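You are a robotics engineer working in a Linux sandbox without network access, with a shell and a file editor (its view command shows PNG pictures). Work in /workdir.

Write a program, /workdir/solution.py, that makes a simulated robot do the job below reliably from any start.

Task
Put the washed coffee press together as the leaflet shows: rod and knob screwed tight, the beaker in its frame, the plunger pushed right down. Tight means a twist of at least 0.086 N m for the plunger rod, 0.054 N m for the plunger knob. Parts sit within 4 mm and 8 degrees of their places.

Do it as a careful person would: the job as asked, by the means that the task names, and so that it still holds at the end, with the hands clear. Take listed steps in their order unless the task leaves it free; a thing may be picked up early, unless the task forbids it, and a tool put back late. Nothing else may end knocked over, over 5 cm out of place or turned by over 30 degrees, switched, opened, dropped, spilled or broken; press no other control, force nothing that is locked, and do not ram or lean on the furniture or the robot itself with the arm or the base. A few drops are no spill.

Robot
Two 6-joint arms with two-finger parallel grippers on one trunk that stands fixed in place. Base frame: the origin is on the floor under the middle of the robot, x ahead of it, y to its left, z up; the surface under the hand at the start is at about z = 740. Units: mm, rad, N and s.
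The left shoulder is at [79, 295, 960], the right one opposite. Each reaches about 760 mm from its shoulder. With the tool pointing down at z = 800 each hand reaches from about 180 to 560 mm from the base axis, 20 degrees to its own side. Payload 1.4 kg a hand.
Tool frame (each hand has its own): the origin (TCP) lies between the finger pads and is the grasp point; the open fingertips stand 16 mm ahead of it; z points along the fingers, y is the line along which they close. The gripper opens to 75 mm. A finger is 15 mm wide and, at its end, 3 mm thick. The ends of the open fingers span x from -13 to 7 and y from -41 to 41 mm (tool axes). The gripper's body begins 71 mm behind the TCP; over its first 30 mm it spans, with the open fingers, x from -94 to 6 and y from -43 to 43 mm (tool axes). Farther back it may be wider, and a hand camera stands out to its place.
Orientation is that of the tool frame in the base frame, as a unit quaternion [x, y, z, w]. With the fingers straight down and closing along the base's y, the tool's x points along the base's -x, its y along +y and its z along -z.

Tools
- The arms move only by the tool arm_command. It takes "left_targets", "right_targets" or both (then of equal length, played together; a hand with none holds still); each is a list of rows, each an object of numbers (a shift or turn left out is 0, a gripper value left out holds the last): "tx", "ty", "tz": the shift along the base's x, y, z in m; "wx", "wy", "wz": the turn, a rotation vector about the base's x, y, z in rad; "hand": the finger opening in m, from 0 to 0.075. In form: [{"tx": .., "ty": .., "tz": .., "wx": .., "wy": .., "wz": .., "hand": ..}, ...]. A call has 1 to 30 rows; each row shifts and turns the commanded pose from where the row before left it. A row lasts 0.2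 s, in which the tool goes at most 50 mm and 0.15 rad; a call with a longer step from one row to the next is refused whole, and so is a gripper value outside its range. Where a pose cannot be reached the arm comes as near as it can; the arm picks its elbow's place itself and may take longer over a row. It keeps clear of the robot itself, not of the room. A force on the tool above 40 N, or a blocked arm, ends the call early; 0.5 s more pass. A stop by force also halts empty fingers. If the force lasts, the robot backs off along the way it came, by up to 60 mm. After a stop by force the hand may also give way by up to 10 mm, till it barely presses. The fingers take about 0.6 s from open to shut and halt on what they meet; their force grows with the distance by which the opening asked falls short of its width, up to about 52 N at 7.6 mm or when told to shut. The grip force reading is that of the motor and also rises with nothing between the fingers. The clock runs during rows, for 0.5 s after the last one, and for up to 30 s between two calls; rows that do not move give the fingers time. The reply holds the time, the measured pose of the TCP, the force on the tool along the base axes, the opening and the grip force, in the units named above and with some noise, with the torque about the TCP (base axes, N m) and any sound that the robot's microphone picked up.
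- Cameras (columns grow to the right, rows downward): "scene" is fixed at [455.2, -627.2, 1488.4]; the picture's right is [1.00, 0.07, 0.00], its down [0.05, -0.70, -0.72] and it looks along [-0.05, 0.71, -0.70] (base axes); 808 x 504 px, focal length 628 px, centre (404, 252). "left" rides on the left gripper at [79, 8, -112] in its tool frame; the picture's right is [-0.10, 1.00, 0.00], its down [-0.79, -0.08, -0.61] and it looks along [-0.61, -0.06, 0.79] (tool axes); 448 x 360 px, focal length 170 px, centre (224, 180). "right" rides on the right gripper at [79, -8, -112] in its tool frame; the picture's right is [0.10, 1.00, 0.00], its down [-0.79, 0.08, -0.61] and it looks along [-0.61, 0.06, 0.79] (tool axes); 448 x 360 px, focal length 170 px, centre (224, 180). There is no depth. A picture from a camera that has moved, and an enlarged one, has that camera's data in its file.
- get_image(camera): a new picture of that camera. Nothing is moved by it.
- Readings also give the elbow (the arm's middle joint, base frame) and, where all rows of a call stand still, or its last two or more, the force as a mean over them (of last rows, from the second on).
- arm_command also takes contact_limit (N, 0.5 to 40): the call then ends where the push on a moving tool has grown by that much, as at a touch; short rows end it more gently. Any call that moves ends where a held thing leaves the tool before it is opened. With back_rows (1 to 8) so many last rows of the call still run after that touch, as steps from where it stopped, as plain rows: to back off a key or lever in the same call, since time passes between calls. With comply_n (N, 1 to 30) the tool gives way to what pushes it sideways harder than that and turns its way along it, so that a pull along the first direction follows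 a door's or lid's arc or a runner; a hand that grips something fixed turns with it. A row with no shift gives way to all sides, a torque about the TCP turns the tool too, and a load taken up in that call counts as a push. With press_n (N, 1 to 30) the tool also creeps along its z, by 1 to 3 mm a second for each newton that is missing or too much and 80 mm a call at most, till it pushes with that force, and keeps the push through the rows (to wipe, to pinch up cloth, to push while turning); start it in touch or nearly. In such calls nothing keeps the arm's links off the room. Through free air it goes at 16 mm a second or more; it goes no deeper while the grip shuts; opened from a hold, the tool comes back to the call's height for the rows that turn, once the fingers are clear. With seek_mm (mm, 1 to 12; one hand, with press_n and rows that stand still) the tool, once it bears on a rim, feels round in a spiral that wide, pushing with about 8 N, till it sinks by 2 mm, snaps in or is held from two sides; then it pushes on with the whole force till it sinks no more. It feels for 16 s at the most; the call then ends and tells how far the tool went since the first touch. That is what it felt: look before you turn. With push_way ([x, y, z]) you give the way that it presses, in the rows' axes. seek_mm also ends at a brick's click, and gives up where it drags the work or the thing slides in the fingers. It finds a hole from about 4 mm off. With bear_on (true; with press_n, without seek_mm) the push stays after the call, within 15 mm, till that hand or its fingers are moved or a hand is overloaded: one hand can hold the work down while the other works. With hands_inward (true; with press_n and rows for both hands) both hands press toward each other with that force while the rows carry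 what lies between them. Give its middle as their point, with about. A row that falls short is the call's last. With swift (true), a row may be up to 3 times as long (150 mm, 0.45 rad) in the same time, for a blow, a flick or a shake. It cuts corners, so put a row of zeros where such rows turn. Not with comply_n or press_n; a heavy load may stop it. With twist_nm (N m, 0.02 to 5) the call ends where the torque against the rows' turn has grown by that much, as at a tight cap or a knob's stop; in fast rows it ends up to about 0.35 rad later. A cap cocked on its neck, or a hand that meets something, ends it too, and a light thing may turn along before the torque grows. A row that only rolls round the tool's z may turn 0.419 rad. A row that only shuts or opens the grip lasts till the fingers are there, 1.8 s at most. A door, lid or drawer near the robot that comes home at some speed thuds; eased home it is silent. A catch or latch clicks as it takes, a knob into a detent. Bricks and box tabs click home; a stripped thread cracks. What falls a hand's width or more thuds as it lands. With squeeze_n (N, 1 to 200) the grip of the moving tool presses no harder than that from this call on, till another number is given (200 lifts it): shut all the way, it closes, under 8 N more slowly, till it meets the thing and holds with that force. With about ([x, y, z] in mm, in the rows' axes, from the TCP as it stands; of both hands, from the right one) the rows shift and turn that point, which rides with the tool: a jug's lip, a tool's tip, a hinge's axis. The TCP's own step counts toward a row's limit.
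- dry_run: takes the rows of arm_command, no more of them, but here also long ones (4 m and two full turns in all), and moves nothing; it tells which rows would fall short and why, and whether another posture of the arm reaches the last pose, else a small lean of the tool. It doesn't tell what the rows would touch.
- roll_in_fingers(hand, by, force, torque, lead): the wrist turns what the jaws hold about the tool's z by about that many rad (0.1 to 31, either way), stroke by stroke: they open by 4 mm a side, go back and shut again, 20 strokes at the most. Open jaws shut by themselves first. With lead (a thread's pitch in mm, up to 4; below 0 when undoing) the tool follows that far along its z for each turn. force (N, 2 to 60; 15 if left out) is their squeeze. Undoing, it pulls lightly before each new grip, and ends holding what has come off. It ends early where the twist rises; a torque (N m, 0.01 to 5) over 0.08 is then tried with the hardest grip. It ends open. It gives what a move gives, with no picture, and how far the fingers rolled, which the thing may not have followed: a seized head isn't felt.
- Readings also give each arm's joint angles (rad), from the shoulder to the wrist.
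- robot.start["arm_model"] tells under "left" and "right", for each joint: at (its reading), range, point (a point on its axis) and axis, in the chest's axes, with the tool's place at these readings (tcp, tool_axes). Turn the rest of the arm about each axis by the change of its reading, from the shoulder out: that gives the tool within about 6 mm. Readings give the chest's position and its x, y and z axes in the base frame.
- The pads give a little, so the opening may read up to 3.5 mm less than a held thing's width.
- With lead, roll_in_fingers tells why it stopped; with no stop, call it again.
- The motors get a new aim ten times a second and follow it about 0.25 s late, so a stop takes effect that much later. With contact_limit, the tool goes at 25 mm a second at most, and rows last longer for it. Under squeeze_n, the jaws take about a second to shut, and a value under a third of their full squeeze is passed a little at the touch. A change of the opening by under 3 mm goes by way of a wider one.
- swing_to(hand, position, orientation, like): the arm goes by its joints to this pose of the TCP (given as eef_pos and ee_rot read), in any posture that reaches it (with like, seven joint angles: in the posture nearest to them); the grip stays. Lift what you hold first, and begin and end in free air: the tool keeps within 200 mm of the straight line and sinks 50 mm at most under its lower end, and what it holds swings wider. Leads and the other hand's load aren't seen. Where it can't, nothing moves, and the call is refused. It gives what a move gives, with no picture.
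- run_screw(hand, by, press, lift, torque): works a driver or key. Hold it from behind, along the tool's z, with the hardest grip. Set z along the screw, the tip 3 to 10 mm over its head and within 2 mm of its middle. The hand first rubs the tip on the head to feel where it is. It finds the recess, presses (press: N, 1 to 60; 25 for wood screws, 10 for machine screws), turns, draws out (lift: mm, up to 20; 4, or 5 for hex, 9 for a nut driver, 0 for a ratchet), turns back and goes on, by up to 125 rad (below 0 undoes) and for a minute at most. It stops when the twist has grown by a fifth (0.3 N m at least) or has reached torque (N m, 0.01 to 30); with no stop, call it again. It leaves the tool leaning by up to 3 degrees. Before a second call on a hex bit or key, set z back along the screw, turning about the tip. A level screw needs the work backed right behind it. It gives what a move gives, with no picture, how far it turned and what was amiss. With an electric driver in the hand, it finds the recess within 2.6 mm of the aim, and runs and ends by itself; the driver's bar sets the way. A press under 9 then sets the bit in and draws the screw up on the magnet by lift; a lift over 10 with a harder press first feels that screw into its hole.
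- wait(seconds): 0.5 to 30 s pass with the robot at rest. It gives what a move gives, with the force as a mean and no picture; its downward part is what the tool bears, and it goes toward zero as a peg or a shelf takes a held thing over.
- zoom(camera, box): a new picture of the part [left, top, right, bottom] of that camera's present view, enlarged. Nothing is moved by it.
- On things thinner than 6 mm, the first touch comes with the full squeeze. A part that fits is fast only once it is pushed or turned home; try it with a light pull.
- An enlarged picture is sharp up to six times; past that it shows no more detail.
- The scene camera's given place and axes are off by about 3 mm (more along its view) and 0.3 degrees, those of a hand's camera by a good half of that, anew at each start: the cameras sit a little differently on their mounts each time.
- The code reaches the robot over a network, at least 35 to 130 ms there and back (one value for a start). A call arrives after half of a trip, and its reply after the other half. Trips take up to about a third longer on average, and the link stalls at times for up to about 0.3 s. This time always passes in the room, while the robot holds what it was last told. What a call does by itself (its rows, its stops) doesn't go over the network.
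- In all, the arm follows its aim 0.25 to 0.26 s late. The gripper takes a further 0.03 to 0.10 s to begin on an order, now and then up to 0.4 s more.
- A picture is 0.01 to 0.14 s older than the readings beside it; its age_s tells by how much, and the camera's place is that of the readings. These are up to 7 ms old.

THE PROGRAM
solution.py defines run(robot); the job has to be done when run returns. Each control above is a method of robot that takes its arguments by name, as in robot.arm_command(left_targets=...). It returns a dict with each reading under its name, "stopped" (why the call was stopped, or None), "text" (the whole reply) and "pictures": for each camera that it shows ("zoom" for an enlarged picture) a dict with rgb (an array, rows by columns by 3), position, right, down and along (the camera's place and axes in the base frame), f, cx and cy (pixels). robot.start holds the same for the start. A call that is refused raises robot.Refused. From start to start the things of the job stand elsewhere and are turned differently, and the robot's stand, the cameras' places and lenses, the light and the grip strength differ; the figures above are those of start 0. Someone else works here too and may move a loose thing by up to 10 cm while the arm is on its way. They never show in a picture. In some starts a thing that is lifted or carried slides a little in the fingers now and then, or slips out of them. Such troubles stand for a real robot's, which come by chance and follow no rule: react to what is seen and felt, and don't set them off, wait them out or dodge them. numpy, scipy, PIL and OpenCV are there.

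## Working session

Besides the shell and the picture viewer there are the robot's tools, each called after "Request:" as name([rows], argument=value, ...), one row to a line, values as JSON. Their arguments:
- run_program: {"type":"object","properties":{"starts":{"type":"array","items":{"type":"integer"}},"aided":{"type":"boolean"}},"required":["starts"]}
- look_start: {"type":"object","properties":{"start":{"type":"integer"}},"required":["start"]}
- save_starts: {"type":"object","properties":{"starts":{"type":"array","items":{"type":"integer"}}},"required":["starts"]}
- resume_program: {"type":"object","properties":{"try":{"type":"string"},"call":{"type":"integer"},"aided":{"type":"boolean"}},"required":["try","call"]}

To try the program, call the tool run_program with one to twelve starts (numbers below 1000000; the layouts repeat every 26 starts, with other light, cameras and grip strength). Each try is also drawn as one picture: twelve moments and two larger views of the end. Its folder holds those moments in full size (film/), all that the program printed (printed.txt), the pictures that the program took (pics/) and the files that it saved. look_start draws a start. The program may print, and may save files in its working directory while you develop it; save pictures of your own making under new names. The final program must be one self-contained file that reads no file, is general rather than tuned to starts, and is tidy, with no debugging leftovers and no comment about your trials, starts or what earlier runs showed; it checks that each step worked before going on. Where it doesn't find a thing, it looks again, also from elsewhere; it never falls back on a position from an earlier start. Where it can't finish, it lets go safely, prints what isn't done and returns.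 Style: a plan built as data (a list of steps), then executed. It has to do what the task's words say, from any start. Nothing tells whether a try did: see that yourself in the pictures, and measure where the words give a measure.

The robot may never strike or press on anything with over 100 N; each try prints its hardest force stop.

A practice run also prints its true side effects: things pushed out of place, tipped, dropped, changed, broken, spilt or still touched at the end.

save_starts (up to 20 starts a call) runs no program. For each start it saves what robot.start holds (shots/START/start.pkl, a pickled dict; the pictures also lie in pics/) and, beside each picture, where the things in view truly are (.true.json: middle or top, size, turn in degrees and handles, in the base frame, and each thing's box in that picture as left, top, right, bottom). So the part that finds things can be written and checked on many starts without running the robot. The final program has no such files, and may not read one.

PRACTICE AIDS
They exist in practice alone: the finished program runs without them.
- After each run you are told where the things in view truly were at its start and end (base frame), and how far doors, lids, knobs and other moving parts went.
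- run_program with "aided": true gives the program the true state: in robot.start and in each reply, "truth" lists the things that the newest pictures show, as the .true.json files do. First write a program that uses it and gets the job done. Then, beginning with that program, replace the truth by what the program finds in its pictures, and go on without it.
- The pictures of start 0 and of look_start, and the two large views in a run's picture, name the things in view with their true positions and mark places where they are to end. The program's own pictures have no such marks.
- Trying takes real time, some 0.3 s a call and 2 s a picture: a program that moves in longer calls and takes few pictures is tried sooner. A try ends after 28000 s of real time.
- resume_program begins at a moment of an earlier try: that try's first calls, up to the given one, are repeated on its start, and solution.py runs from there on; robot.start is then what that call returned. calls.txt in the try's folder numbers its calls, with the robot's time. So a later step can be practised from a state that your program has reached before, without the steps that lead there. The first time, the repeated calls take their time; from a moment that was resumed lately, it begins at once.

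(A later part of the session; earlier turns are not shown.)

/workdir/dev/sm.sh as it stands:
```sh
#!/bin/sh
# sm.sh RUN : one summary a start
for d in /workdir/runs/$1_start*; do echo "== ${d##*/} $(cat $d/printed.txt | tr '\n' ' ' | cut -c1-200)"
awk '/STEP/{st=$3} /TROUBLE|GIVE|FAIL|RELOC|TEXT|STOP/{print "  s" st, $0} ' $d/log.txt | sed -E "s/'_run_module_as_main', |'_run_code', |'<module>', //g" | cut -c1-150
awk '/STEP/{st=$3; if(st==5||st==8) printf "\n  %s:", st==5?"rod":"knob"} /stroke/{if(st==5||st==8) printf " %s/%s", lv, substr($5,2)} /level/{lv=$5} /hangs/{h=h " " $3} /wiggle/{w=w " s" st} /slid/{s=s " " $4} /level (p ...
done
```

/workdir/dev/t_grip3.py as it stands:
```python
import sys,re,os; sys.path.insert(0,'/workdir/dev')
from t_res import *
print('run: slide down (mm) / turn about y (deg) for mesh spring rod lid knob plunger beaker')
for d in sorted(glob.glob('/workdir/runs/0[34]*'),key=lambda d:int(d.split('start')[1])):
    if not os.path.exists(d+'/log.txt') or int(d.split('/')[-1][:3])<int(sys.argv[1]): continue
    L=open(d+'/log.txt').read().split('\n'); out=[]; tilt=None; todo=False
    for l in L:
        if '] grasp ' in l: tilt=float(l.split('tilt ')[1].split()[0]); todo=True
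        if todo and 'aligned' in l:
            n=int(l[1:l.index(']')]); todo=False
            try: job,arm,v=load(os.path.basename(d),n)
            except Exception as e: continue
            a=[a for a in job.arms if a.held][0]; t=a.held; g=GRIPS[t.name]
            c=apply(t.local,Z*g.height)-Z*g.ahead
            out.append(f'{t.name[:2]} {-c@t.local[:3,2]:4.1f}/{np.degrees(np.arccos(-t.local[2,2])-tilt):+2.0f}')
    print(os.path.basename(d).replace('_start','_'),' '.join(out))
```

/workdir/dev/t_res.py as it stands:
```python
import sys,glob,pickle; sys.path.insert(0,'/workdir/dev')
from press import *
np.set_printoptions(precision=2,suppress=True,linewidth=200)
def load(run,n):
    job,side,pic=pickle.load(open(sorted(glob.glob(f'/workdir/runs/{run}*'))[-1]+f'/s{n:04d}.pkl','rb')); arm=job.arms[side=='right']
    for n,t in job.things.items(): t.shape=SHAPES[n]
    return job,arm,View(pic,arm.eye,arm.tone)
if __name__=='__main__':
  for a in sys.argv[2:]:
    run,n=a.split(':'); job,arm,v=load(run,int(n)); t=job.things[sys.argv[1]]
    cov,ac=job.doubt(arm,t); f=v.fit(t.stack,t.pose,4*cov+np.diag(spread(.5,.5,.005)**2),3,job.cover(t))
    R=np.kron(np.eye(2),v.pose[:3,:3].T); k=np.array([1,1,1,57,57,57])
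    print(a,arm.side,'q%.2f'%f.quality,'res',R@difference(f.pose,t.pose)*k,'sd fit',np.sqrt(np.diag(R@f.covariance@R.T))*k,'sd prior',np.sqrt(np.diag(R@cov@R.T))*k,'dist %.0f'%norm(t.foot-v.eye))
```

Request:
run_program(starts=[182,183,184,185,186,187,188,189,190,191,192,194])

```text
start 182: the program ran to its end; ended at 1163 s after 628 calls; force stops 0; side effects: none; picture: runs/048_start182/film.png
truly, at the start (base frame, mm): cross plate middle [410.0, -49.0, 749.0], turned -40.0 degrees; mesh disc middle [283.0, 26.0, 759.0], turned -48.0 degrees; spring plate middle [354.0, 90.0, 760.0], turned -48.0 degrees; press lid middle [450.0, -192.0, 759.0], turned 143.0 degrees; glass beaker middle [654.0, 23.0, 799.0], turned 171.0 degrees; press frame middle [494.0, 72.0, 793.0], turned 39.0 degrees; plunger rod middle [413.0, 143.0, 822.0], turned -138.0 degrees; plunger knob middle [494.0, -112.0, 752.0], turned 78.0 degrees; drying board middle [343.0, 80.0, 749.0], turned -48.0 degrees; pizza box lid flap middle [182.0, 292.0, 741.0], turned to 0.0 degrees (shut 90.0, open 0.0); leaflet middle [549.0, 326.0, 873.0], turned -49.0 degrees; pizza box lid middle [101.0, 372.0, 741.0], turned to 0.0 degrees (shut 90.0, open 0.0); pizza box left lid wing middle [181.0, 447.0, 741.0], turned to 0.0 degrees (shut 90.0, open 0.0)
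truly, at the end (base frame, mm): cross plate middle [470.0, 54.0, 758.0], turned -68.0 degrees; mesh disc middle [469.0, 54.0, 752.0], turned -100.0 degrees; spring plate middle [469.0, 54.0, 754.0], turned -78.0 degrees; press lid middle [470.0, 54.0, 871.0], turned -92.0 degrees; glass beaker middle [470.0, 54.0, 805.0], turned 77.0 degrees; press frame middle [487.0, 68.0, 793.0], turned 38.0 degrees; plunger rod middle [470.0, 54.0, 830.0], turned 153.0 degrees; plunger knob middle [470.0, 54.0, 909.0], turned -157.0 degrees; pizza box lid flap middle [182.0, 292.0, 741.0], turned to 0.0 degrees (shut 90.0, open 0.0); leaflet middle [549.0, 326.0, 873.0], turned -49.0 degrees; pizza box left lid wing middle [181.0, 447.0, 741.0], turned to 0.0 degrees (shut 90.0, open 0.0); pizza box lid middle [101.0, 372.0, 741.0], turned to 0.0 degrees (shut 90.0, open 0.0); drying board middle [342.0, 80.0, 749.0], turned -48.0 degrees
truly, parts that move: pizza box lid flap turns from 90 (shut) to 0 (open) degrees: 0 at the start, 0 to 0 on the way, 0 at the end; pizza box lid turns from 90 (shut) to 0 (open) degrees: 0 at the start, 0 to 0 on the way, 0 at the end; pizza box left lid wing turns from 90 (shut) to 0 (open) degrees: 0 at the start, 0 to 0 on the way, 0 at the end

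start 183: the program ran to its end; ended at 956 s after 541 calls; force stops 0; side effects: none; picture: runs/048_start183/film.png
truly, at the start (base frame, mm): cross plate middle [303.0, 5.0, 749.0], turned 61.0 degrees; mesh disc middle [422.0, 92.0, 759.0], turned -83.0 degrees; spring plate middle [516.0, 103.0, 760.0], turned -83.0 degrees; press lid middle [408.0, -59.0, 759.0], turned -107.0 degrees; glass beaker middle [474.0, -204.0, 799.0], turned 8.0 degrees; press frame middle [516.0, -47.0, 793.0], turned 87.0 degrees; plunger rod middle [596.0, 112.0, 822.0], turned -173.0 degrees; plunger knob middle [331.0, -159.0, 752.0], turned -51.0 degrees; drying board middle [501.0, 101.0, 749.0], turned -83.0 degrees; pizza box lid flap middle [485.0, 377.0, 741.0], turned to 0.0 degrees (shut 90.0, open 0.0); pizza box right lid wing middle [376.0, 487.0, 741.0], turned to 0.0 degrees (shut 90.0, open 0.0); tea towel middle [436.0, -407.0, 757.0]
truly, at the end (base frame, mm): cross plate middle [505.0, -65.0, 758.0], turned -30.0 degrees; mesh disc middle [504.0, -65.0, 752.0], turned -180.0 degrees; spring plate middle [505.0, -65.0, 754.0], turned 138.0 degrees; press lid middle [505.0, -65.0, 871.0], turned -147.0 degrees; glass beaker middle [505.0, -64.0, 805.0], turned -6.0 degrees; press frame middle [513.0, -43.0, 793.0], turned 70.0 degrees; plunger rod middle [505.0, -65.0, 830.0], turned 48.0 degrees; plunger knob middle [505.0, -65.0, 909.0], turned -122.0 degrees; tea towel middle [436.0, -407.0, 757.0]; pizza box right lid wing middle [376.0, 487.0, 741.0], turned to 0.0 degrees (shut 90.0, open 0.0); pizza box lid flap middle [485.0, 377.0, 741.0], turned to 0.0 degrees (shut 90.0, open 0.0); pizza box lid middle [485.0, 491.0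, 741.0], turned to 0.0 degrees (shut 90.0, open 0.0); drying board middle [501.0, 100.0, 749.0], turned -84.0 degrees; pizza box right back ear middle [368.0, 610.0, 741.0], turned to 0.0 degrees (shut 90.0, open 0.0)
truly, parts that move: pizza box lid flap turns from 90 (shut) to 0 (open) degrees: 0 at the start, 0 to 0 on the way, 0 at the end; pizza box right lid wing turns from 90 (shut) to 0 (open) degrees: 0 at the start, 0 to 0 on the way, 0 at the end; pizza box lid turns from 90 (shut) to 0 (open) degrees: 0 at the start, 0 to 0 on the way, 0 at the end; pizza box right back ear turns from 90 (shut) to 0 (open) degrees: 0 at the start, 0 to 0 on the way, 0 at the end; pizza box left lid wing turns from 90 (shut) to 0 (open) degrees: 0 at the start, 0 to 0 on the way, 0 at the end

start 184: the program ran to its end; ended at 943 s after 511 calls; force stops 0; side effects: none; picture: runs/048_start184/film.png
truly, at the start (base frame, mm): cross plate middle [309.0, -169.0, 749.0], turned 162.0 degrees; mesh disc middle [347.0, -23.0, 759.0], turned -76.0 degrees; spring plate middle [439.0, 0.0, 760.0], turned -76.0 degrees; press lid middle [329.0, -351.0, 759.0], turned -73.0 degrees; glass beaker middle [460.0, -315.0, 799.0], turned 28.0 degrees; press frame middle [508.0, -183.0, 793.0], turned 178.0 degrees; plunger rod middle [517.0, 19.0, 822.0], turned -166.0 degrees; plunger knob middle [384.0, -118.0, 752.0], turned -70.0 degrees; drying board middle [425.0, -4.0, 749.0], turned -76.0 degrees; pizza box lid flap middle [435.0, 227.0, 741.0], turned to 0.0 degrees (shut 90.0, open 0.0); pizza box right lid wing middle [326.0, 337.0, 741.0], turned to 0.0 degrees (shut 90.0, open 0.0); tea towel middle [386.0, -557.0, 757.0]; pizza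 box lid middle [435.0, 341.0, 741.0], turned to 0.0 degrees (shut 90.0, open 0.0)
truly, at the end (base frame, mm): cross plate middle [522.0, -189.0, 758.0], turned -114.0 degrees; mesh disc middle [522.0, -189.0, 752.0], turned 9.0 degrees; spring plate middle [522.0, -190.0, 754.0], turned 49.0 degrees; press lid middle [522.0, -189.0, 871.0], turned -56.0 degrees; glass beaker middle [523.0, -189.0, 805.0], turned 72.0 degrees; press frame middle [501.0, -183.0, 793.0], turned 168.0 degrees; plunger rod middle [522.0, -189.0, 830.0], turned -141.0 degrees; plunger knob middle [522.0, -189.0, 909.0], turned -129.0 degrees; pizza box right lid wing middle [326.0, 337.0, 741.0], turned to 0.0 degrees (shut 90.0, open 0.0); pizza box lid middle [435.0, 341.0, 741.0], turned to 0.0 degrees (shut 90.0, open 0.0); pizza box lid flap middle [435.0, 227.0, 741.0], turned to 0.0 degrees (shut 90.0, open 0.0); pizza box right back ear middle [317.0, 460.0, 741.0], turned to 0.0 degrees (shut 90.0, open 0.0); pizza box back wall middle [435.0, 459.0, 741.0], turned to -0.0 degrees (shut 90.0, open 0.0); pizza box left lid wing middle [544.0, 337.0, 741.0], turned to 0.0 degrees (shut 90.0, open 0.0); tea towel middle [386.0, -557.0, 757.0]; pizza box right side middle [317.0, 581.0, 741.0], turned to 0.0 degrees (shut 90.0, open 0.0)
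truly, parts that move: pizza box lid flap turns from 90 (shut) to 0 (open) degrees: 0 at the start, 0 to 0 on the way, 0 at the end; pizza box right lid wing turns from 90 (shut) to 0 (open) degrees: 0 at the start, 0 to 0 on the way, 0 at the end; pizza box lid turns from 90 (shut) to 0 (open) degrees: 0 at the start, 0 to 0 on the way, 0 at the end; pizza box left lid wing turns from 90 (shut) to 0 (open) degrees: 0 at the start, 0 to 0 on the way, 0 at the end; pizza box right back ear turns from 90 (shut) to 0 (open) degrees: 0 at the start, 0 to 0 on the way, 0 at the end; pizza box back wall turns from 90 (shut) to 0 (open) degrees: -0 at the start, -0 to -0 on the way, -0 at the end; pizza box right side turns from 90 (shut) to 0 (open) degrees: 0 at the start, 0 to 0 on the way, 0 at the end

start 185: the program ran to its end; ended at 1216 s after 676 calls; force stops 0; side effects: none; picture: runs/048_start185/film.png
truly, at the start (base frame, mm): cross plate middle [355.0, 7.0, 749.0], turned 165.0 degrees; mesh disc middle [407.0, 212.0, 759.0], turned -90.0 degrees; spring plate middle [502.0, 212.0, 760.0], turned -90.0 degrees; press lid middle [285.0, -102.0, 759.0], turned 25.0 degrees; glass beaker middle [564.0, -132.0, 799.0], turned -16.0 degrees; press frame middle [478.0, 22.0, 793.0], turned -114.0 degrees; plunger rod middle [582.0, 213.0, 822.0], turned -180.0 degrees; plunger knob middle [435.0, -187.0, 752.0], turned -163.0 degrees; drying board middle [487.0, 212.0, 749.0], turned -90.0 degrees; pizza box lid flap middle [435.0, 377.0, 741.0], turned to 0.0 degrees (shut 90.0, open 0.0); pizza box right lid wing middle [326.0, 487.0, 741.0], turned to 0.0 degrees (shut 90.0, open 0.0); tea towel middle [386.0, -407.0, 757.0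]; pizza box lid middle [435.0, 491.0, 741.0], turned to 0.0 degrees (shut 90.0, open 0.0); pizza box left lid wing middle [544.0, 487.0, 741.0], turned to 0.0 degrees (shut 90.0, open 0.0)
truly, at the end (base frame, mm): cross plate middle [477.0, 36.0, 758.0], turned -10.0 degrees; mesh disc middle [477.0, 36.0, 752.0], turned 91.0 degrees; spring plate middle [477.0, 36.0, 754.0], turned 61.0 degrees; press lid middle [476.0, 36.0, 871.0], turned 17.0 degrees; glass beaker middle [477.0, 36.0, 805.0], turned 12.0 degrees; press frame middle [469.0, 15.0, 793.0], turned -110.0 degrees; plunger rod middle [477.0, 36.0, 830.0], turned -61.0 degrees; plunger knob middle [477.0, 36.0, 909.0], turned -141.0 degrees; tea towel middle [386.0, -407.0, 757.0]; pizza box lid flap middle [435.0, 377.0, 741.0], turned to 0.0 degrees (shut 90.0, open 0.0); pizza box right lid wing middle [326.0, 487.0, 741.0], turned to 0.0 degrees (shut 90.0, open 0.0); drying board middle [487.0, 212.0, 749.0], turned -90.0 degrees; pizza box lid middle [435.0, 491.0, 741.0], turned to 0.0 degrees (shut 90.0, open 0.0); pizza box right back ear middle [318.0, 610.0, 741.0], turned to 0.0 degrees (shut 90.0, open 0.0); pizza box left lid wing middle [544.0, 487.0, 741.0], turned to 0.0 degrees (shut 90.0, open 0.0)
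truly, parts that move: pizza box lid flap turns from 90 (shut) to 0 (open) degrees: 0 at the start, 0 to 0 on the way, 0 at the end; pizza box right lid wing turns from 90 (shut) to 0 (open) degrees: 0 at the start, 0 to 0 on the way, 0 at the end; pizza box lid turns from 90 (shut) to 0 (open) degrees: 0 at the start, 0 to 0 on the way, 0 at the end; pizza box left lid wing turns from 90 (shut) to 0 (open) degrees: 0 at the start, 0 to 0 on the way, 0 at the end; pizza box right back ear turns from 90 (shut) to 0 (open) degrees: 0 at the start, 0 to 0 on the way, 0 at the end; pizza box back wall turns from 90 (shut) to 0 (open) degrees: -0 at the start, -0 to -0 on the way, -0 at the end; pizza box left back ear turns from 90 (shut) to 0 (open) degrees: 0 at the start, 0 to 0 on the way, 0 at the end

start 186: the program ran to its end; ended at 952 s after 511 calls; force stops 0; side effects: none; picture: runs/048_start186/film.png
truly, at the start (base frame, mm): cross plate middle [367.0, -20.0, 749.0], turned -124.0 degrees; mesh disc middle [320.0, 136.0, 759.0], turned -90.0 degrees; spring plate middle [415.0, 135.0, 760.0], turned -90.0 degrees; press lid middle [350.0, -143.0, 759.0], turned -54.0 degrees; glass beaker middle [491.0, -142.0, 799.0], turned 106.0 degrees; press frame middle [513.0, 12.0, 793.0], turned 31.0 degrees; plunger rod middle [495.0, 135.0, 822.0], turned 180.0 degrees; plunger knob middle [397.0, -231.0, 752.0], turned -162.0 degrees; drying board middle [400.0, 135.0, 749.0], turned -90.0 degrees; pizza box lid flap middle [435.0, 378.0, 741.0], turned to 0.0 degrees (shut 90.0, open 0.0); tea towel middle [387.0, -407.0, 757.0]; pizza box right lid wing middle [326.0, 488.0, 741.0], turned to 0.0 degrees (shut 90.0, open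 0.0)
truly, at the end (base frame, mm): cross plate middle [484.0, -5.0, 758.0], turned 48.0 degrees; mesh disc middle [483.0, -5.0, 752.0], turned 41.0 degrees; spring plate middle [483.0, -6.0, 754.0], turned 50.0 degrees; press lid middle [483.0, -5.0, 871.0], turned -65.0 degrees; glass beaker middle [484.0, -5.0, 805.0], turned 134.0 degrees; press frame middle [504.0, 5.0, 793.0], turned 27.0 degrees; plunger rod middle [484.0, -5.0, 830.0], turned -58.0 degrees; plunger knob middle [484.0, -5.0, 909.0], turned -117.0 degrees; tea towel middle [387.0, -407.0, 757.0]; pizza box lid flap middle [435.0, 378.0, 741.0], turned to 0.0 degrees (shut 90.0, open 0.0); drying board middle [400.0, 135.0, 749.0], turned -90.0 degrees; pizza box right lid wing middle [326.0, 488.0, 741.0], turned to 0.0 degrees (shut 90.0, open 0.0); pizza box lid middle [435.0, 491.0, 741.0], turned to 0.0 degrees (shut 90.0, open 0.0); pizza box left lid wing middle [544.0, 488.0, 741.0], turned to 0.0 degrees (shut 90.0, open 0.0); pizza box right back ear middle [317.0, 610.0, 741.0], turned to 0.0 degrees (shut 90.0, open 0.0); pizza box back wall middle [435.0, 609.0, 741.0], turned to -0.0 degrees (shut 90.0, open 0.0)
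truly, parts that move: pizza box lid flap turns from 90 (shut) to 0 (open) degrees: 0 at the start, 0 to 0 on the way, 0 at the end; pizza box right lid wing turns from 90 (shut) to 0 (open) degrees: 0 at the start, 0 to 0 on the way, 0 at the end; pizza box lid turns from 90 (shut) to 0 (open) degrees: 0 at the start, 0 to 0 on the way, 0 at the end; pizza box right back ear turns from 90 (shut) to 0 (open) degrees: 0 at the start, 0 to 0 on the way, 0 at the end; pizza box left lid wing turns from 90 (shut) to 0 (open) degrees: 0 at the start, 0 to 0 on the way, 0 at the end; pizza box back wall turns from 90 (shut) to 0 (open) degrees: -0 at the start, -0 to -0 on the way, -0 at the end

start 187: the program ran to its end; ended at 1099 s after 553 calls; force stops 0; side effects: none; picture: runs/048_start187/film.png
truly, at the start (base frame, mm): cross plate middle [378.0, -125.0, 749.0], turned -112.0 degrees; mesh disc middle [351.0, 108.0, 759.0], turned -97.0 degrees; spring plate middle [445.0, 96.0, 760.0], turned -97.0 degrees; press lid middle [550.0, -265.0, 759.0], turned -90.0 degrees; glass beaker middle [425.0, -286.0, 799.0], turned -107.0 degrees; press frame middle [501.0, -120.0, 793.0], turned -109.0 degrees; plunger rod middle [525.0, 85.0, 822.0], turned 173.0 degrees; plunger knob middle [282.0, -234.0, 752.0], turned -18.0 degrees; drying board middle [431.0, 97.0, 749.0], turned -97.0 degrees; pizza box lid flap middle [435.0, 277.0, 741.0], turned to 0.0 degrees (shut 90.0, open 0.0); pizza box right lid wing middle [326.0, 387.0, 741.0], turned to 0.0 degrees (shut 90.0, open 0.0); pizza box lid middle [435.0, 391.0, 741.0], turned to 0.0 degrees (shut 90.0, open 0.0)
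truly, at the end (base frame, mm): cross plate middle [498.0, -94.0, 758.0], turned -122.0 degrees; mesh disc middle [498.0, -94.0, 752.0], turned 171.0 degrees; spring plate middle [498.0, -94.0, 754.0], turned 163.0 degrees; press lid middle [499.0, -94.0, 871.0], turned 124.0 degrees; glass beaker middle [498.0, -94.0, 805.0], turned -101.0 degrees; press frame middle [500.0, -116.0, 793.0], turned -85.0 degrees; plunger rod middle [498.0, -94.0, 830.0], turned 61.0 degrees; plunger knob middle [498.0, -94.0, 909.0], turned 106.0 degrees; pizza box right lid wing middle [326.0, 387.0, 741.0], turned to 0.0 degrees (shut 90.0, open 0.0); pizza box lid flap middle [435.0, 277.0, 741.0], turned to 0.0 degrees (shut 90.0, open 0.0); pizza box lid middle [435.0, 391.0, 741.0], turned to 0.0 degrees (shut 90.0, open 0.0); tea towel middle [386.0, -507.0, 757.0]; pizza box right back ear middle [317.0, 510.0, 741.0], turned to 0.0 degrees (shut 90.0, open 0.0); drying board middle [431.0, 97.0, 749.0], turned -97.0 degrees; pizza box back wall middle [435.0, 509.0, 741.0], turned to -0.0 degrees (shut 90.0, open 0.0); pizza box left lid wing middle [544.0, 387.0, 741.0], turned to 0.0 degrees (shut 90.0, open 0.0)
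truly, parts that move: pizza box lid flap turns from 90 (shut) to 0 (open) degrees: 0 at the start, 0 to 0 on the way, 0 at the end; pizza box right lid wing turns from 90 (shut) to 0 (open) degrees: 0 at the start, 0 to 0 on the way, 0 at the end; pizza box lid turns from 90 (shut) to 0 (open) degrees: 0 at the start, 0 to 0 on the way, 0 at the end; pizza box left lid wing turns from 90 (shut) to 0 (open) degrees: 0 at the start, 0 to 0 on the way, 0 at the end; pizza box right back ear turns from 90 (shut) to 0 (open) degrees: 0 at the start, 0 to 0 on the way, 0 at the end; pizza box back wall turns from 90 (shut) to 0 (open) degrees: -0 at the start, -0 to -0 on the way, -0 at the end; pizza box right side turns from 90 (shut) to 0 (open) degrees: 0 at the start, 0 to 0 on the way, 0 at the end; pizza box left back ear turns from 90 (shut) to 0 (open) degrees: 0 at the start, 0 to 0 on the way, 0 at the end

start 188: the program ran to its end; ended at 1111 s after 557 calls; force stops 0; side effects: none; picture: runs/048_start188/film.png
truly, at the start (base frame, mm): cross plate middle [387.0, -87.0, 749.0], turned -26.0 degrees; mesh disc middle [342.0, 64.0, 759.0], turned -84.0 degrees; spring plate middle [436.0, 74.0, 760.0], turned -84.0 degrees; press lid middle [346.0, -229.0, 759.0], turned 143.0 degrees; glass beaker middle [492.0, -310.0, 799.0], turned 55.0 degrees; press frame middle [485.0, -119.0, 793.0], turned -88.0 degrees; plunger rod middle [516.0, 81.0, 822.0], turned -174.0 degrees; plunger knob middle [344.0, -322.0, 752.0], turned 110.0 degrees; drying board middle [421.0, 72.0, 749.0], turned -84.0 degrees; pizza box lid flap middle [435.0, 228.0, 741.0], turned to 0.0 degrees (shut 90.0, open 0.0); pizza box right lid wing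 middle [326.0, 338.0, 741.0], turned to 0.0 degrees (shut 90.0, open 0.0); pizza box lid middle [435.0, 341.0, 741.0], turned to 0.0 degrees (shut 90.0, open 0.0)
truly, at the end (base frame, mm): cross plate middle [476.0, -87.0, 758.0], turned 97.0 degrees; mesh disc middle [477.0, -87.0, 752.0], turned 78.0 degrees; spring plate middle [477.0, -88.0, 754.0], turned -14.0 degrees; press lid middle [477.0, -87.0, 871.0], turned 150.0 degrees; glass beaker middle [477.0, -88.0, 805.0], turned 88.0 degrees; press frame middle [482.0, -109.0, 793.0], turned -79.0 degrees; plunger rod middle [476.0, -88.0, 830.0], turned -86.0 degrees; plunger knob middle [476.0, -88.0, 909.0], turned 127.0 degrees; pizza box right lid wing middle [326.0, 338.0, 741.0], turned to 0.0 degrees (shut 90.0, open 0.0); pizza box lid middle [435.0, 341.0, 741.0], turned to 0.0 degrees (shut 90.0, open 0.0); pizza box right back ear middle [317.0, 460.0, 741.0], turned to 0.0 degrees (shut 90.0, open 0.0); pizza box lid flap middle [435.0, 228.0, 741.0], turned to 0.0 degrees (shut 90.0, open 0.0); pizza box back wall middle [435.0, 459.0, 741.0], turned to -0.0 degrees (shut 90.0, open 0.0); tea towel middle [387.0, -557.0, 757.0]; pizza box left lid wing middle [544.0, 338.0, 741.0], turned to 0.0 degrees (shut 90.0, open 0.0); drying board middle [420.0, 71.0, 749.0], turned -85.0 degrees
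truly, parts that move: pizza box lid flap turns from 90 (shut) to 0 (open) degrees: 0 at the start, 0 to 0 on the way, 0 at the end; pizza box right lid wing turns from 90 (shut) to 0 (open) degrees: 0 at the start, 0 to 0 on the way, 0 at the end; pizza box lid turns from 90 (shut) to 0 (open) degrees: 0 at the start, 0 to 0 on the way, 0 at the end; pizza box left lid wing turns from 90 (shut) to 0 (open) degrees: 0 at the start, 0 to 0 on the way, 0 at the end; pizza box right back ear turns from 90 (shut) to 0 (open) degrees: 0 at the start, 0 to 0 on the way, 0 at the end; pizza box back wall turns from 90 (shut) to 0 (open) degrees: -0 at the start, -0 to -0 on the way, -0 at the end; pizza box right side turns from 90 (shut) to 0 (open) degrees: 0 at the start, 0 to 0 on the way, 0 at the end; pizza box left back ear turns from 90 (shut) to 0 (open) degrees: 0 at the start, 0 to 0 on the way, 0 at the end

start 189: the program ran to its end; ended at 1109 s after 624 calls; force stops 0; side effects: none; picture: runs/048_start189/film.png
truly, at the start (base frame, mm): cross plate middle [533.0, 59.0, 749.0], turned 79.0 degrees; mesh disc middle [411.0, 187.0, 759.0], turned -72.0 degrees; spring plate middle [501.0, 217.0, 760.0], turned -72.0 degrees; press lid middle [339.0, -18.0, 759.0], turned -12.0 degrees; glass beaker middle [486.0, -180.0, 799.0], turned -85.0 degrees; press frame middle [526.0, -37.0, 793.0], turned -173.0 degrees; plunger rod middle [576.0, 242.0, 822.0], turned -162.0 degrees; plunger knob middle [328.0, -106.0, 752.0], turned 116.0 degrees; drying board middle [486.0, 212.0, 749.0], turned -72.0 degrees; pizza box lid flap middle [485.0, 377.0, 741.0], turned to 0.0 degrees (shut 90.0, open 0.0); pizza box right lid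 wing middle [376.0, 487.0, 741.0], turned to 0.0 degrees (shut 90.0, open 0.0); tea towel middle [436.0, -407.0, 757.0]
truly, at the end (base frame, mm): cross plate middle [543.0, -40.0, 758.0], turned -121.0 degrees; mesh disc middle [543.0, -41.0, 752.0], turned 0.0 degrees; spring plate middle [543.0, -41.0, 754.0], turned 2.0 degrees; press lid middle [543.0, -41.0, 871.0], turned 101.0 degrees; glass beaker middle [544.0, -41.0, 805.0], turned -97.0 degrees; press frame middle [522.0, -37.0, 793.0], turned 170.0 degrees; plunger rod middle [543.0, -40.0, 830.0], turned -71.0 degrees; plunger knob middle [543.0, -40.0, 909.0], turned -95.0 degrees; tea towel middle [436.0, -407.0, 757.0]; pizza box right lid wing middle [376.0, 487.0, 741.0], turned to 0.0 degrees (shut 90.0, open 0.0); pizza box lid flap middle [485.0, 377.0, 741.0], turned to 0.0 degrees (shut 90.0, open 0.0); drying board middle [487.0, 212.0, 749.0], turned -72.0 degrees; pizza box lid middle [485.0, 491.0, 741.0], turned to 0.0 degrees (shut 90.0, open 0.0); pizza box right back ear middle [368.0, 610.0, 741.0], turned to 0.0 degrees (shut 90.0, open 0.0)
truly, parts that move: pizza box lid flap turns from 90 (shut) to 0 (open) degrees: 0 at the start, 0 to 0 on the way, 0 at the end; pizza box right lid wing turns from 90 (shut) to 0 (open) degrees: 0 at the start, 0 to 0 on the way, 0 at the end; pizza box lid turns from 90 (shut) to 0 (open) degrees: 0 at the start, 0 to 0 on the way, 0 at the end; pizza box right back ear turns from 90 (shut) to 0 (open) degrees: 0 at the start, 0 to 0 on the way, 0 at the end; pizza box left lid wing turns from 90 (shut) to 0 (open) degrees: 0 at the start, 0 to 0 on the way, 0 at the end; pizza box back wall turns from 90 (shut) to 0 (open) degrees: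 -0 at the start, -0 to -0 on the way, -0 at the end; pizza box left back ear turns from 90 (shut) to 0 (open) degrees: 0 at the start, 0 to 0 on the way, 0 at the end

start 190: the program ran to its end; ended at 980 s after 521 calls; force stops 0; side effects: none; picture: runs/048_start190/film.png
truly, at the start (base frame, mm): cross plate middle [437.0, 20.0, 749.0], turned -20.0 degrees; mesh disc middle [445.0, 174.0, 759.0], turned -72.0 degrees; spring plate middle [536.0, 202.0, 760.0], turned -72.0 degrees; press lid middle [593.0, 29.0, 759.0], turned 166.0 degrees; glass beaker middle [479.0, -200.0, 799.0], turned -26.0 degrees; press frame middle [600.0, -95.0, 793.0], turned 172.0 degrees; plunger rod middle [612.0, 227.0, 822.0], turned -162.0 degrees; plunger knob middle [494.0, -57.0, 752.0], turned 128.0 degrees; pizza box right lid wing middle [426.0, 487.0, 741.0], turned to 0.0 degrees (shut 90.0, open 0.0); pizza box right back ear middle [418.0, 610.0, 741.0], turned to 0.0 degrees (shut 90.0, open 0.0); pizza box lid middle [535.0, 491.0, 741.0], turned to 0.0 degrees (shut 90.0, open 0.0); pizza box lid flap middle [535.0, 377.0, 741.0], turned to 0.0 degrees (shut 90.0, open 0.0); pizza box right side middle [417.0, 731.0, 741.0], turned to 0.0 degrees (shut 90.0, open 0.0); pizza box back wall middle [535.0, 609.0, 741.0], turned to -0.0 degrees (shut 90.0, open 0.0); tea towel middle [486.0, -407.0, 757.0]
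truly, at the end (base frame, mm): cross plate middle [618.0, -91.0, 758.0], turned 25.0 degrees; mesh disc middle [618.0, -91.0, 752.0], turned -75.0 degrees; press lid middle [618.0, -92.0, 871.0], turned -7.0 degrees; glass beaker middle [618.0, -92.0, 805.0], turned 5.0 degrees; press frame middle [596.0, -93.0, 793.0], turned -179.0 degrees; plunger rod middle [618.0, -91.0, 830.0], turned -177.0 degrees; plunger knob middle [618.0, -91.0, 909.0], turned -12.0 degrees; tea towel middle [486.0, -407.0, 757.0]; pizza box right lid wing middle [426.0, 487.0, 741.0], turned to 0.0 degrees (shut 90.0, open 0.0); drying board middle [522.0, 198.0, 749.0], turned -72.0 degrees; pizza box lid flap middle [535.0, 377.0, 741.0], turned to 0.0 degrees (shut 90.0, open 0.0); pizza box lid middle [535.0, 491.0, 741.0], turned to 0.0 degrees (shut 90.0, open 0.0); pizza box right back ear middle [418.0, 610.0, 741.0], turned to 0.0 degrees (shut 90.0, open 0.0)
truly, parts that move: pizza box right lid wing turns from 90 (shut) to 0 (open) degrees: 0 at the start, 0 to 0 on the way, 0 at the end; pizza box right back ear turns from 90 (shut) to 0 (open) degrees: 0 at the start, 0 to 0 on the way, 0 at the end; pizza box lid turns from 90 (shut) to 0 (open) degrees: 0 at the start, 0 to 0 on the way, 0 at the end; pizza box lid flap turns from 90 (shut) to 0 (open) degrees: 0 at the start, 0 to 0 on the way, 0 at the end; pizza box right side turns from 90 (shut) to 0 (open) degrees: 0 at the start, 0 to 0 on the way, 0 at the end; pizza box back wall turns from 90 (shut) to 0 (open) degrees: -0 at the start, -0 to -0 on the way, -0 at the end; pizza box left lid wing turns from 90 (shut) to 0 (open) degrees: 0 at the start, 0 to 0 on the way, 0 at the end; pizza box left back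 ear turns from 90 (shut) to 0 (open) degrees: 0 at the start, 0 to 0 on the way, 0 at the end

start 191: the program ran to its end; ended at 1069 s after 573 calls; force stops 0; side effects: none; picture: runs/048_start191/film.png
truly, at the start (base frame, mm): cross plate middle [497.0, -71.0, 749.0], turned -103.0 degrees; mesh disc middle [356.0, 35.0, 759.0], turned -81.0 degrees; spring plate middle [450.0, 49.0, 760.0], turned -81.0 degrees; press lid middle [381.0, -90.0, 759.0], turned -64.0 degrees; glass beaker middle [310.0, -273.0, 799.0], turned -98.0 degrees; press frame middle [462.0, -249.0, 793.0], turned 116.0 degrees; plunger rod middle [529.0, 62.0, 822.0], turned -171.0 degrees; plunger knob middle [409.0, -371.0, 752.0], turned 105.0 degrees; drying board middle [435.0, 47.0, 749.0], turned -81.0 degrees; pizza box lid flap middle [435.0, 228.0, 741.0], turned to 0.0 degrees (shut 90.0, open 0.0); pizza box right lid wing middle [326.0, 338.0, 741.0], turned to 0.0 degrees (shut 90.0, open 0.0); pizza box lid middle [435.0, 341.0, 741.0], turned to 0.0 degrees (shut 90.0, open 0.0)
truly, at the end (base frame, mm): cross plate middle [469.0, -264.0, 758.0], turned 19.0 degrees; mesh disc middle [468.0, -264.0, 752.0], turned 31.0 degrees; spring plate middle [468.0, -264.0, 754.0], turned -13.0 degrees; press lid middle [468.0, -264.0, 871.0], turned -114.0 degrees; glass beaker middle [468.0, -264.0, 805.0], turned -88.0 degrees; press frame middle [460.0, -244.0, 793.0], turned 111.0 degrees; plunger rod middle [469.0, -264.0, 830.0], turned -110.0 degrees; plunger knob middle [469.0, -264.0, 909.0], turned 112.0 degrees; pizza box right lid wing middle [326.0, 338.0, 741.0], turned to 0.0 degrees (shut 90.0, open 0.0); pizza box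 lid middle [435.0, 341.0, 741.0], turned to 0.0 degrees (shut 90.0, open 0.0); pizza box lid flap middle [435.0, 228.0, 741.0], turned to 0.0 degrees (shut 90.0, open 0.0); pizza box right back ear middle [317.0, 460.0, 741.0], turned to 0.0 degrees (shut 90.0, open 0.0); pizza box back wall middle [435.0, 459.0, 741.0], turned to -0.0 degrees (shut 90.0, open 0.0); tea towel middle [387.0, -557.0, 757.0]; pizza box left lid wing middle [544.0, 338.0, 741.0], turned to 0.0 degrees (shut 90.0, open 0.0); drying board middle [435.0, 46.0, 749.0], turned -81.0 degrees
truly, parts that move: pizza box lid flap turns from 90 (shut) to 0 (open) degrees: 0 at the start, 0 to 0 on the way, 0 at the end; pizza box right lid wing turns from 90 (shut) to 0 (open) degrees: 0 at the start, 0 to 0 on the way, 0 at the end; pizza box lid turns from 90 (shut) to 0 (open) degrees: 0 at the start, 0 to 0 on the way, 0 at the end; pizza box left lid wing turns from 90 (shut) to 0 (open) degrees: 0 at the start, 0 to 0 on the way, 0 at the end; pizza box right back ear turns from 90 (shut) to 0 (open) degrees: 0 at the start, 0 to 0 on the way, 0 at the end; pizza box back wall turns from 90 (shut) to 0 (open) degrees: -0 at the start, -0 to -0 on the way, -0 at the end; pizza box right side turns from 90 (shut) to 0 (open) degrees: 0 at the start, 0 to 0 on the way, 0 at the end; pizza box left back ear turns from 90 (shut) to 0 (open) degrees: 0 at the start, 0 to 0 on the way, 0 at the end

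start 192: the program ran to its end; ended at 1084 s after 622 calls; force stops 0; side effects: none; picture: runs/048_start192/film.png
truly, at the start (base frame, mm): cross plate middle [556.0, 246.0, 749.0], turned 25.0 degrees; mesh disc middle [425.0, 117.0, 759.0], turned -94.0 degrees; spring plate middle [520.0, 110.0, 760.0], turned -94.0 degrees; press lid middle [425.0, -80.0, 759.0], turned 85.0 degrees; glass beaker middle [538.0, -144.0, 799.0], turned -66.0 degrees; press frame middle [556.0, -23.0, 793.0], turned -19.0 degrees; plunger rod middle [599.0, 104.0, 822.0], turned 176.0 degrees; plunger knob middle [383.0, -177.0, 752.0], turned 96.0 degrees; tea towel middle [487.0, -407.0, 757.0]; drying board middle [505.0, 111.0, 749.0], turned -94.0 degrees; pizza box lid flap middle [535.0, 378.0, 741.0], turned to 0.0 degrees (shut 90.0, open 0.0); pizza box right lid wing middle [426.0, 488.0, 741.0], turned to 0.0 degrees (shut 90.0, open 0.0)
truly, at the end (base frame, mm): cross plate middle [525.0, -21.0, 758.0], turned -113.0 degrees; mesh disc middle [525.0, -21.0, 752.0], turned 166.0 degrees; spring plate middle [526.0, -20.0, 754.0], turned 135.0 degrees; press lid middle [525.0, -21.0, 871.0], turned 85.0 degrees; glass beaker middle [526.0, -21.0, 805.0], turned -40.0 degrees; press frame middle [548.0, -22.0, 793.0], turned -4.0 degrees; plunger rod middle [525.0, -21.0, 830.0], turned 51.0 degrees; plunger knob middle [525.0, -21.0, 909.0], turned 96.0 degrees; tea towel middle [487.0, -407.0, 757.0]; pizza box right lid wing middle [426.0, 488.0, 741.0], turned to 0.0 degrees (shut 90.0, open 0.0); pizza box lid flap middle [535.0, 378.0, 741.0], turned to 0.0 degrees (shut 90.0, open 0.0); drying board middle [505.0, 111.0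, 749.0], turned -94.0 degrees; pizza box lid middle [535.0, 491.0, 741.0], turned to 0.0 degrees (shut 90.0, open 0.0); pizza box right back ear middle [417.0, 610.0, 741.0], turned to 0.0 degrees (shut 90.0, open 0.0)
truly, parts that move: pizza box lid flap turns from 90 (shut) to 0 (open) degrees: 0 at the start, 0 to 0 on the way, 0 at the end; pizza box right lid wing turns from 90 (shut) to 0 (open) degrees: 0 at the start, 0 to 0 on the way, 0 at the end; pizza box lid turns from 90 (shut) to 0 (open) degrees: 0 at the start, 0 to 0 on the way, 0 at the end; pizza box right back ear turns from 90 (shut) to 0 (open) degrees: 0 at the start, 0 to 0 on the way, 0 at the end; pizza box left lid wing turns from 90 (shut) to 0 (open) degrees: 0 at the start, 0 to 0 on the way, 0 at the end; pizza box back wall turns from 90 (shut) to 0 (open) degrees: -0 at the start, -0 to -0 on the way, -0 at the end

start 194: the program ran to its end; ended at 1154 s after 600 calls; force stops 0; side effects: none; picture: runs/048_start194/film.png
truly, at the start (base frame, mm): cross plate middle [445.0, -4.0, 749.0], turned -100.0 degrees; mesh disc middle [401.0, 264.0, 759.0], turned -95.0 degrees; spring plate middle [495.0, 255.0, 760.0], turned -95.0 degrees; press lid middle [372.0, 103.0, 759.0], turned 150.0 degrees; glass beaker middle [612.0, -94.0, 799.0], turned 126.0 degrees; press frame middle [521.0, 106.0, 793.0], turned -169.0 degrees; plunger rod middle [575.0, 248.0, 822.0], turned 175.0 degrees; plunger knob middle [331.0, -139.0, 752.0], turned -130.0 degrees; drying board middle [481.0, 257.0, 749.0], turned -95.0 degrees; pizza box lid flap middle [485.0, 427.0, 741.0], turned to 0.0 degrees (shut 90.0, open 0.0); tea towel middle [436.0, -357.0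, 757.0]; pizza box right lid wing middle [376.0, 537.0, 741.0], turned to 0.0 degrees (shut 90.0, open 0.0)
truly, at the end (base frame, mm): cross plate middle [538.0, 103.0, 758.0], turned -110.0 degrees; mesh disc middle [538.0, 104.0, 752.0], turned -140.0 degrees; spring plate middle [538.0, 104.0, 754.0], turned -148.0 degrees; press lid middle [538.0, 104.0, 871.0], turned -97.0 degrees; glass beaker middle [538.0, 103.0, 805.0], turned 113.0 degrees; press frame middle [516.0, 104.0, 793.0], turned 177.0 degrees; plunger rod middle [538.0, 103.0, 830.0], turned 112.0 degrees; plunger knob middle [538.0, 103.0, 909.0], turned -10.0 degrees; tea towel middle [436.0, -357.0, 757.0]; drying board middle [481.0, 257.0, 749.0], turned -95.0 degrees; pizza box lid flap middle [485.0, 427.0, 741.0], turned to 0.0 degrees (shut 90.0, open 0.0); pizza box right lid wing middle [376.0, 537.0, 741.0], turned to 0.0 degrees (shut 90.0, open 0.0); pizza box lid middle [485.0, 541.0, 741.0], turned to 0.0 degrees (shut 90.0, open 0.0)
truly, parts that move: pizza box lid flap turns from 90 (shut) to 0 (open) degrees: 0 at the start, 0 to 0 on the way, 0 at the end; pizza box right lid wing turns from 90 (shut) to 0 (open) degrees: 0 at the start, 0 to 0 on the way, 0 at the end; pizza box lid turns from 90 (shut) to 0 (open) degrees: 0 at the start, 0 to 0 on the way, 0 at the end; pizza box left lid wing turns from 90 (shut) to 0 (open) degrees: 0 at the start, 0 to 0 on the way, 0 at the end; pizza box right back ear turns from 90 (shut) to 0 (open) degrees: 0 at the start, 0 to 0 on the way, 0 at the end; pizza box back wall turns from 90 (shut) to 0 (open) degrees: -0 at the start, -0 to -0 on the way, -0 at the end; pizza box left back ear turns from 90 (shut) to 0 (open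) degrees: 0 at the start, 0 to 0 on the way, 0 at the end
```

```bash
cd /workdir; cp dev/press.py fallback_048.py; dev/sm.sh 048 | cut -c1-330; python3 dev/t_grip3.py 48
```

```text
== 048_start182 
  s11 [526] TROUBLE the beaker is out of the hand ['seat_beaker', 'stack', 'insert', '<lambda>', 'dip', 'align', 'watch', 'check_hold']
  s11 [548] TROUBLE the hanging plunger does not stand where it was put ['put_back', 'set_down']
  rod: 12.2/.06 12.1/.05 11.9/.09 11.5/.07 11.0/.07 10.6/.06 10.1/.08 9.6/.10 9.1/.07 8.6/.08 8.1/.06 7.6/.25 7.6/.21
  knob: 151.0/.08 150.7/.09 150.5/.10 150.2/.06 149.9/.07 149.4/.11 149.1/.13 148.8/.08 148.4/.11 148.0/.07 147.6/.09 147.1/.22 147.6/.28
  hangs True True | wiggle | slid slide 49.2 1.8 2.1 12.4 | levels 2.2 3.3 13.3 1.1 0.3 5.9
== 048_start183 
  rod: 13.4/.07 13.3/.07 12.9/.09 12.6/.05 12.0/.05 11.6/.07 11.0/.08 10.6/.10 10.0/.06 9.6/.08 9.1/.11 8.7/.23 8.0/.23 7.1/.22
  knob: 150.9/.10 150.6/.07 150.4/.11 150.0/.04 149.5/.08 149.4/.08 148.8/.08 148.4/.09 147.9/.06 147.4/.08 147.1/.06 146.7/.31
  hangs True True | wiggle s10 | slid slide 47.8 1.9 9.2 | levels 2.6 3.3 12.2 1.0 5.6
== 048_start184 
  rod: 13.0/.07 12.5/.06 12.0/.07 11.4/.05 10.9/.05 10.3/.10 9.8/.05 9.3/.05 8.8/.09 8.3/.06 7.9/.09 7.7/.19 6.6/.20
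  knob: 150.7/.07 150.3/.06 149.8/.07 149.4/.07 149.3/.08 149.1/.05 148.7/.09 148.3/.06 148.1/.07 147.5/.10 147.2/.08 146.8/.05 146.4/.29
  hangs True True | wiggle | slid slide 47.5 1.6 10.4 | levels 2.2 3.4 11.4 1.5 5.2
== 048_start185 
  s10 [539] TROUBLE the plunger does not go onto the beaker ['sink_plunger', 'insert']
  s10 [610] TROUBLE the plunger is not seen to be down on the beaker ['sink_plunger', 'confirm']
  rod: 13.2/.07 13.2/.07 12.9/.06 12.5/.07 12.1/.07 11.6/.07 11.1/.13 10.6/.08 10.0/.07 9.2/.08 8.9/.07 8.4/.16 6.6/.16 5.7/.18 5.4/.18
  knob: 150.8/.04 150.4/.04 150.2/.06 149.6/.03 149.1/.10 148.8/.04 148.5/.03 148.0/.05 147.5/.05 147.3/.04 146.8/.01 146.4/.27
  hangs True True | wiggle s10 s10 s10 s10 | slid slide 48.0 1.0 0.2 4.7 | levels 3.0 3.3 12.3 3.0 3.0 3.0 1.3 5.2
== 048_start186 
  s6 [256] STOP stopped in row 10 (left hand): the held thing left the tool; the commanded pose is now the measured one
  s6 [257] TROUBLE the left arm stopped in row 10 (left hand): the held thing left the tool; the commanded pose is now the measured one ['stack', 'ins
  rod: 12.9/.09 12.6/.13 12.3/.14 11.9/.08 11.4/.14 10.9/.12 10.4/.09 9.9/.09 9.5/.10 8.7/.08 8.2/.12 7.6/.25 6.9/.26
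  knob: 151.0/.07 150.5/.06 150.1/.03 149.9/.05 149.6/.05 149.4/.06 148.9/.06 148.5/.03 148.0/.06 147.7/.07 147.3/.04 146.9/.28
  hangs True True | wiggle s10 | slid slide 48.7 2.6 5.6 | levels 2.4 3.2 12.7 1.6 5.6
== 048_start187 
  rod: 13.1/.08 12.9/.09 12.4/.10 11.9/.08 11.5/.08 11.0/.07 10.6/.10 10.1/.07 9.6/.08 9.2/.08 8.4/.11 7.9/.20 7.1/.22
  knob: 151.4/0.02 151.1/.06 150.8/.03 150.4/.08 150.1/.06 149.9/.05 149.4/.02 149.1/.05 148.6/.03 148.1/.05 147.7/.04 147.4/.23 147.4/.22
  hangs True True | wiggle | slid slide 48.4 3.2 6.3 | levels 1.8 3.2 12.0 0.7 5.6
== 048_start188 
  s6 [296] RELOCATE lid
  rod: 13.0/.10 13.2/.08 13.2/.07 12.6/.08 11.9/.05 11.4/.07 10.9/.04 10.4/.08 10.0/.06 9.5/.04 9.0/.08 8.5/.21 8.4/.22
  knob: 151.4/.12 151.1/.06 150.7/.08 150.4/.12 150.0/.09 149.7/.06 149.3/.11 148.9/.08 148.6/.11 148.2/.10 147.9/.09 147.4/.33
  hangs True True | wiggle s10 | slid slide 48.6 -0.1 4.3 | levels 2.3 3.1 10.2 1.7 8.4 4.2
== 048_start189 
  rod: 13.7/.07 13.6/.07 13.3/.09 12.8/.07 12.3/.09 11.8/.10 11.3/.09 10.8/.02 10.4/.07 9.8/.06 9.3/.08 8.7/.18 7.5/.17 7.1/.23
  knob: 151.0/.06 150.7/.09 150.4/.02 150.1/.09 149.8/.08 149.5/.04 149.3/.04 148.8/.04 148.4/.03 148.0/.08 147.8/.06 147.3/.22 146.7/.22
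  hangs True True | wiggle s10 | slid slide 47.5 2.4 8.8 | levels 2.4 3.1 11.6 0.9 5.3
== 048_start190 
  rod: 13.7/.09 13.8/.11 13.5/.10 13.1/.11 12.6/.11 12.1/.08 11.6/.05 9.8/.10 8.9/.11 8.3/.10 7.7/.09 7.3/.20 7.8/.24
  knob: 152.0/.13 151.6/.10 151.3/.05 150.8/.11 150.4/.09 150.1/.10 149.8/.09 149.3/.09 149.0/.10 148.6/.11 148.3/.08 147.8/.30 147.6/.28
  hangs True True | wiggle s10 | slid slide 49.4 1.5 8.8 | levels 2.4 3.2 11.5 0.9 7.0
== 048_start191 
  s1 [45] RELOCATE cross plate
  rod: 13.4/.07 13.3/.07 13.0/.05 12.5/.05 12.0/.07 11.6/.08 11.0/.07 10.5/.08 10.0/.11 9.5/.03 9.0/.06 8.6/.17 7.3/.17 7.4/.17 6.8/.21
  knob: 151.1/.02 150.9/.05 150.4/.07 150.0/.03 150.0/.05 149.6/.03 149.4/.00 149.0/.04 148.8/.03 148.5/.05 148.1/.01 147.8/.02 147.5/.26
  hangs True True | wiggle s10 | slid slide 50.1 2.9 7.6 | levels 2.6 3.3 11.7 1.8 6.5
== 048_start192 
  s7 [394] TROUBLE the knob has not caught the thread ['start_thread']
  rod: 13.5/.07 13.3/.07 12.9/.02 12.4/.10 11.9/.09 11.5/.10 11.0/.08 10.5/.10 10.0/.10 9.6/.11 9.0/.07 8.5/.13 8.9/.17 7.4/.16 7.6/.22
  knob: 150.9/.06 150.5/.10 150.2/.05 149.9/.06 149.5/.04 149.2/.06 148.9/.09 148.6/.11 148.2/.10 147.7/.07 147.4/.10 147.1/.27
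  hangs True False False True | wiggle s10 | slid slide 49.6 0.4 6.4 | levels 2.1 2.9 13.4 0.7 5.0
== 048_start194 
  s6 [285] STOP stopped in row 10 (left hand): the held thing left the tool; the commanded pose is now the measured one
  s6 [286] TROUBLE the left arm stopped in row 10 (left hand): the held thing left the tool; the commanded pose is now the measured one ['stack', 'ins
  s10 [528] STOP stopped in row 24 (right hand): the arm was blocked; the commanded pose is now the measured one
  s10 [529] TROUBLE the right arm stopped in row 24 (right hand): the arm was blocked; the commanded pose is now the measured one ['sink_plunger', 'sl
  s10 [530] STOP stopped in row 9 (right hand): the arm was blocked; the commanded pose is now the measured one
  s10 [531] TROUBLE the right arm stopped in row 9 (right hand): the arm was blocked; the commanded pose is now the measured one ['sink_plunger', 'sli
  s10 [532] STOP stopped in row 10 (right hand): the arm was blocked; the commanded pose is now the measured one
  s10 [533] TROUBLE the right arm stopped in row 10 (right hand): the arm was blocked; the commanded pose is now the measured one ['sink_plunger', 'sl
  rod: 13.6/.07 13.7/.13 13.3/.13 12.9/.08 12.4/.10 11.8/.10 11.1/.08 10.5/.10 10.0/.08 9.5/.11 9.0/.09 8.4/.25 7.8/.22
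  knob: 150.8/.06 150.3/.06 150.1/.10 149.8/.10 149.6/.03 149.0/.04 148.7/.05 148.3/.04 147.9/.06 147.5/.06 147.2/.05 146.9/.26 147.2/.25
  hangs True True | wiggle s10 s10 | slid slide 48.1 right right right 7.1 5.9 | levels 2.5 3.3 10.3 3.0 1.5 5.6
run: slide down (mm) / turn about y (deg) for mesh spring rod lid knob plunger beaker
048_182 me  0.4/-0 sp -0.0/-1 ro  0.4/+0 li -5.8/+1 kn  0.9/+0 pl -1.7/-2 pl -0.4/-0 be -1.5/-0
048_183 me  1.2/-1 sp  1.3/-1 ro  2.3/-0 li  0.2/-1 kn -0.2/-0 pl  0.1/-1 be  0.6/+0
048_184 me  0.5/+0 sp -0.5/+0 ro -0.2/-0 li  2.4/+0 kn  0.3/+1 pl  0.1/-1 be -1.6/+0
048_185 me  0.6/-0 sp  0.8/-1 ro  1.4/+0 li  0.5/-1 kn  2.5/+1 pl -1.2/-1 pl  0.3/-1 be  1.2/+1
048_186 me -0.1/+0 sp  0.4/-0 ro  2.6/+0 li  1.4/-2 kn  1.7/+0 pl -1.3/-1 be  2.3/-0
048_187 me  0.2/-0 sp -0.2/-1 ro  0.5/+0 li  1.2/-1 kn -0.2/+0 pl -0.5/-1 be  0.9/+0
048_188 me  1.2/-0 sp -0.6/+1 ro  2.4/+1 li  2.9/+1 kn -0.5/-1 pl -2.1/-2 be  3.6/+0
048_189 me  1.1/-1 sp  1.4/-1 ro  1.1/-1 li  3.0/-0 kn -0.1/+0 pl -0.1/-1 be -0.2/+0
048_190 me  1.0/-0 sp  1.2/-0 ro  1.8/-0 li -1.4/-1 kn  0.5/+1 pl -0.5/-1 be -1.3/-1
048_191 me  0.6/-2 sp  0.6/-1 ro  1.3/-1 li  0.3/-2 kn  1.0/+0 pl -1.4/-1 be  0.7/-1
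048_192 me  1.5/+1 sp  0.7/-1 ro  1.3/-0 li -0.4/+0 kn -0.2/-0 pl -0.5/-1 be -0.3/-0
048_194 me  1.0/-0 sp  1.2/-0 ro  3.2/+0 li  1.9/-2 kn  0.3/-0 pl -1.5/-1 be  2.6/-1
```

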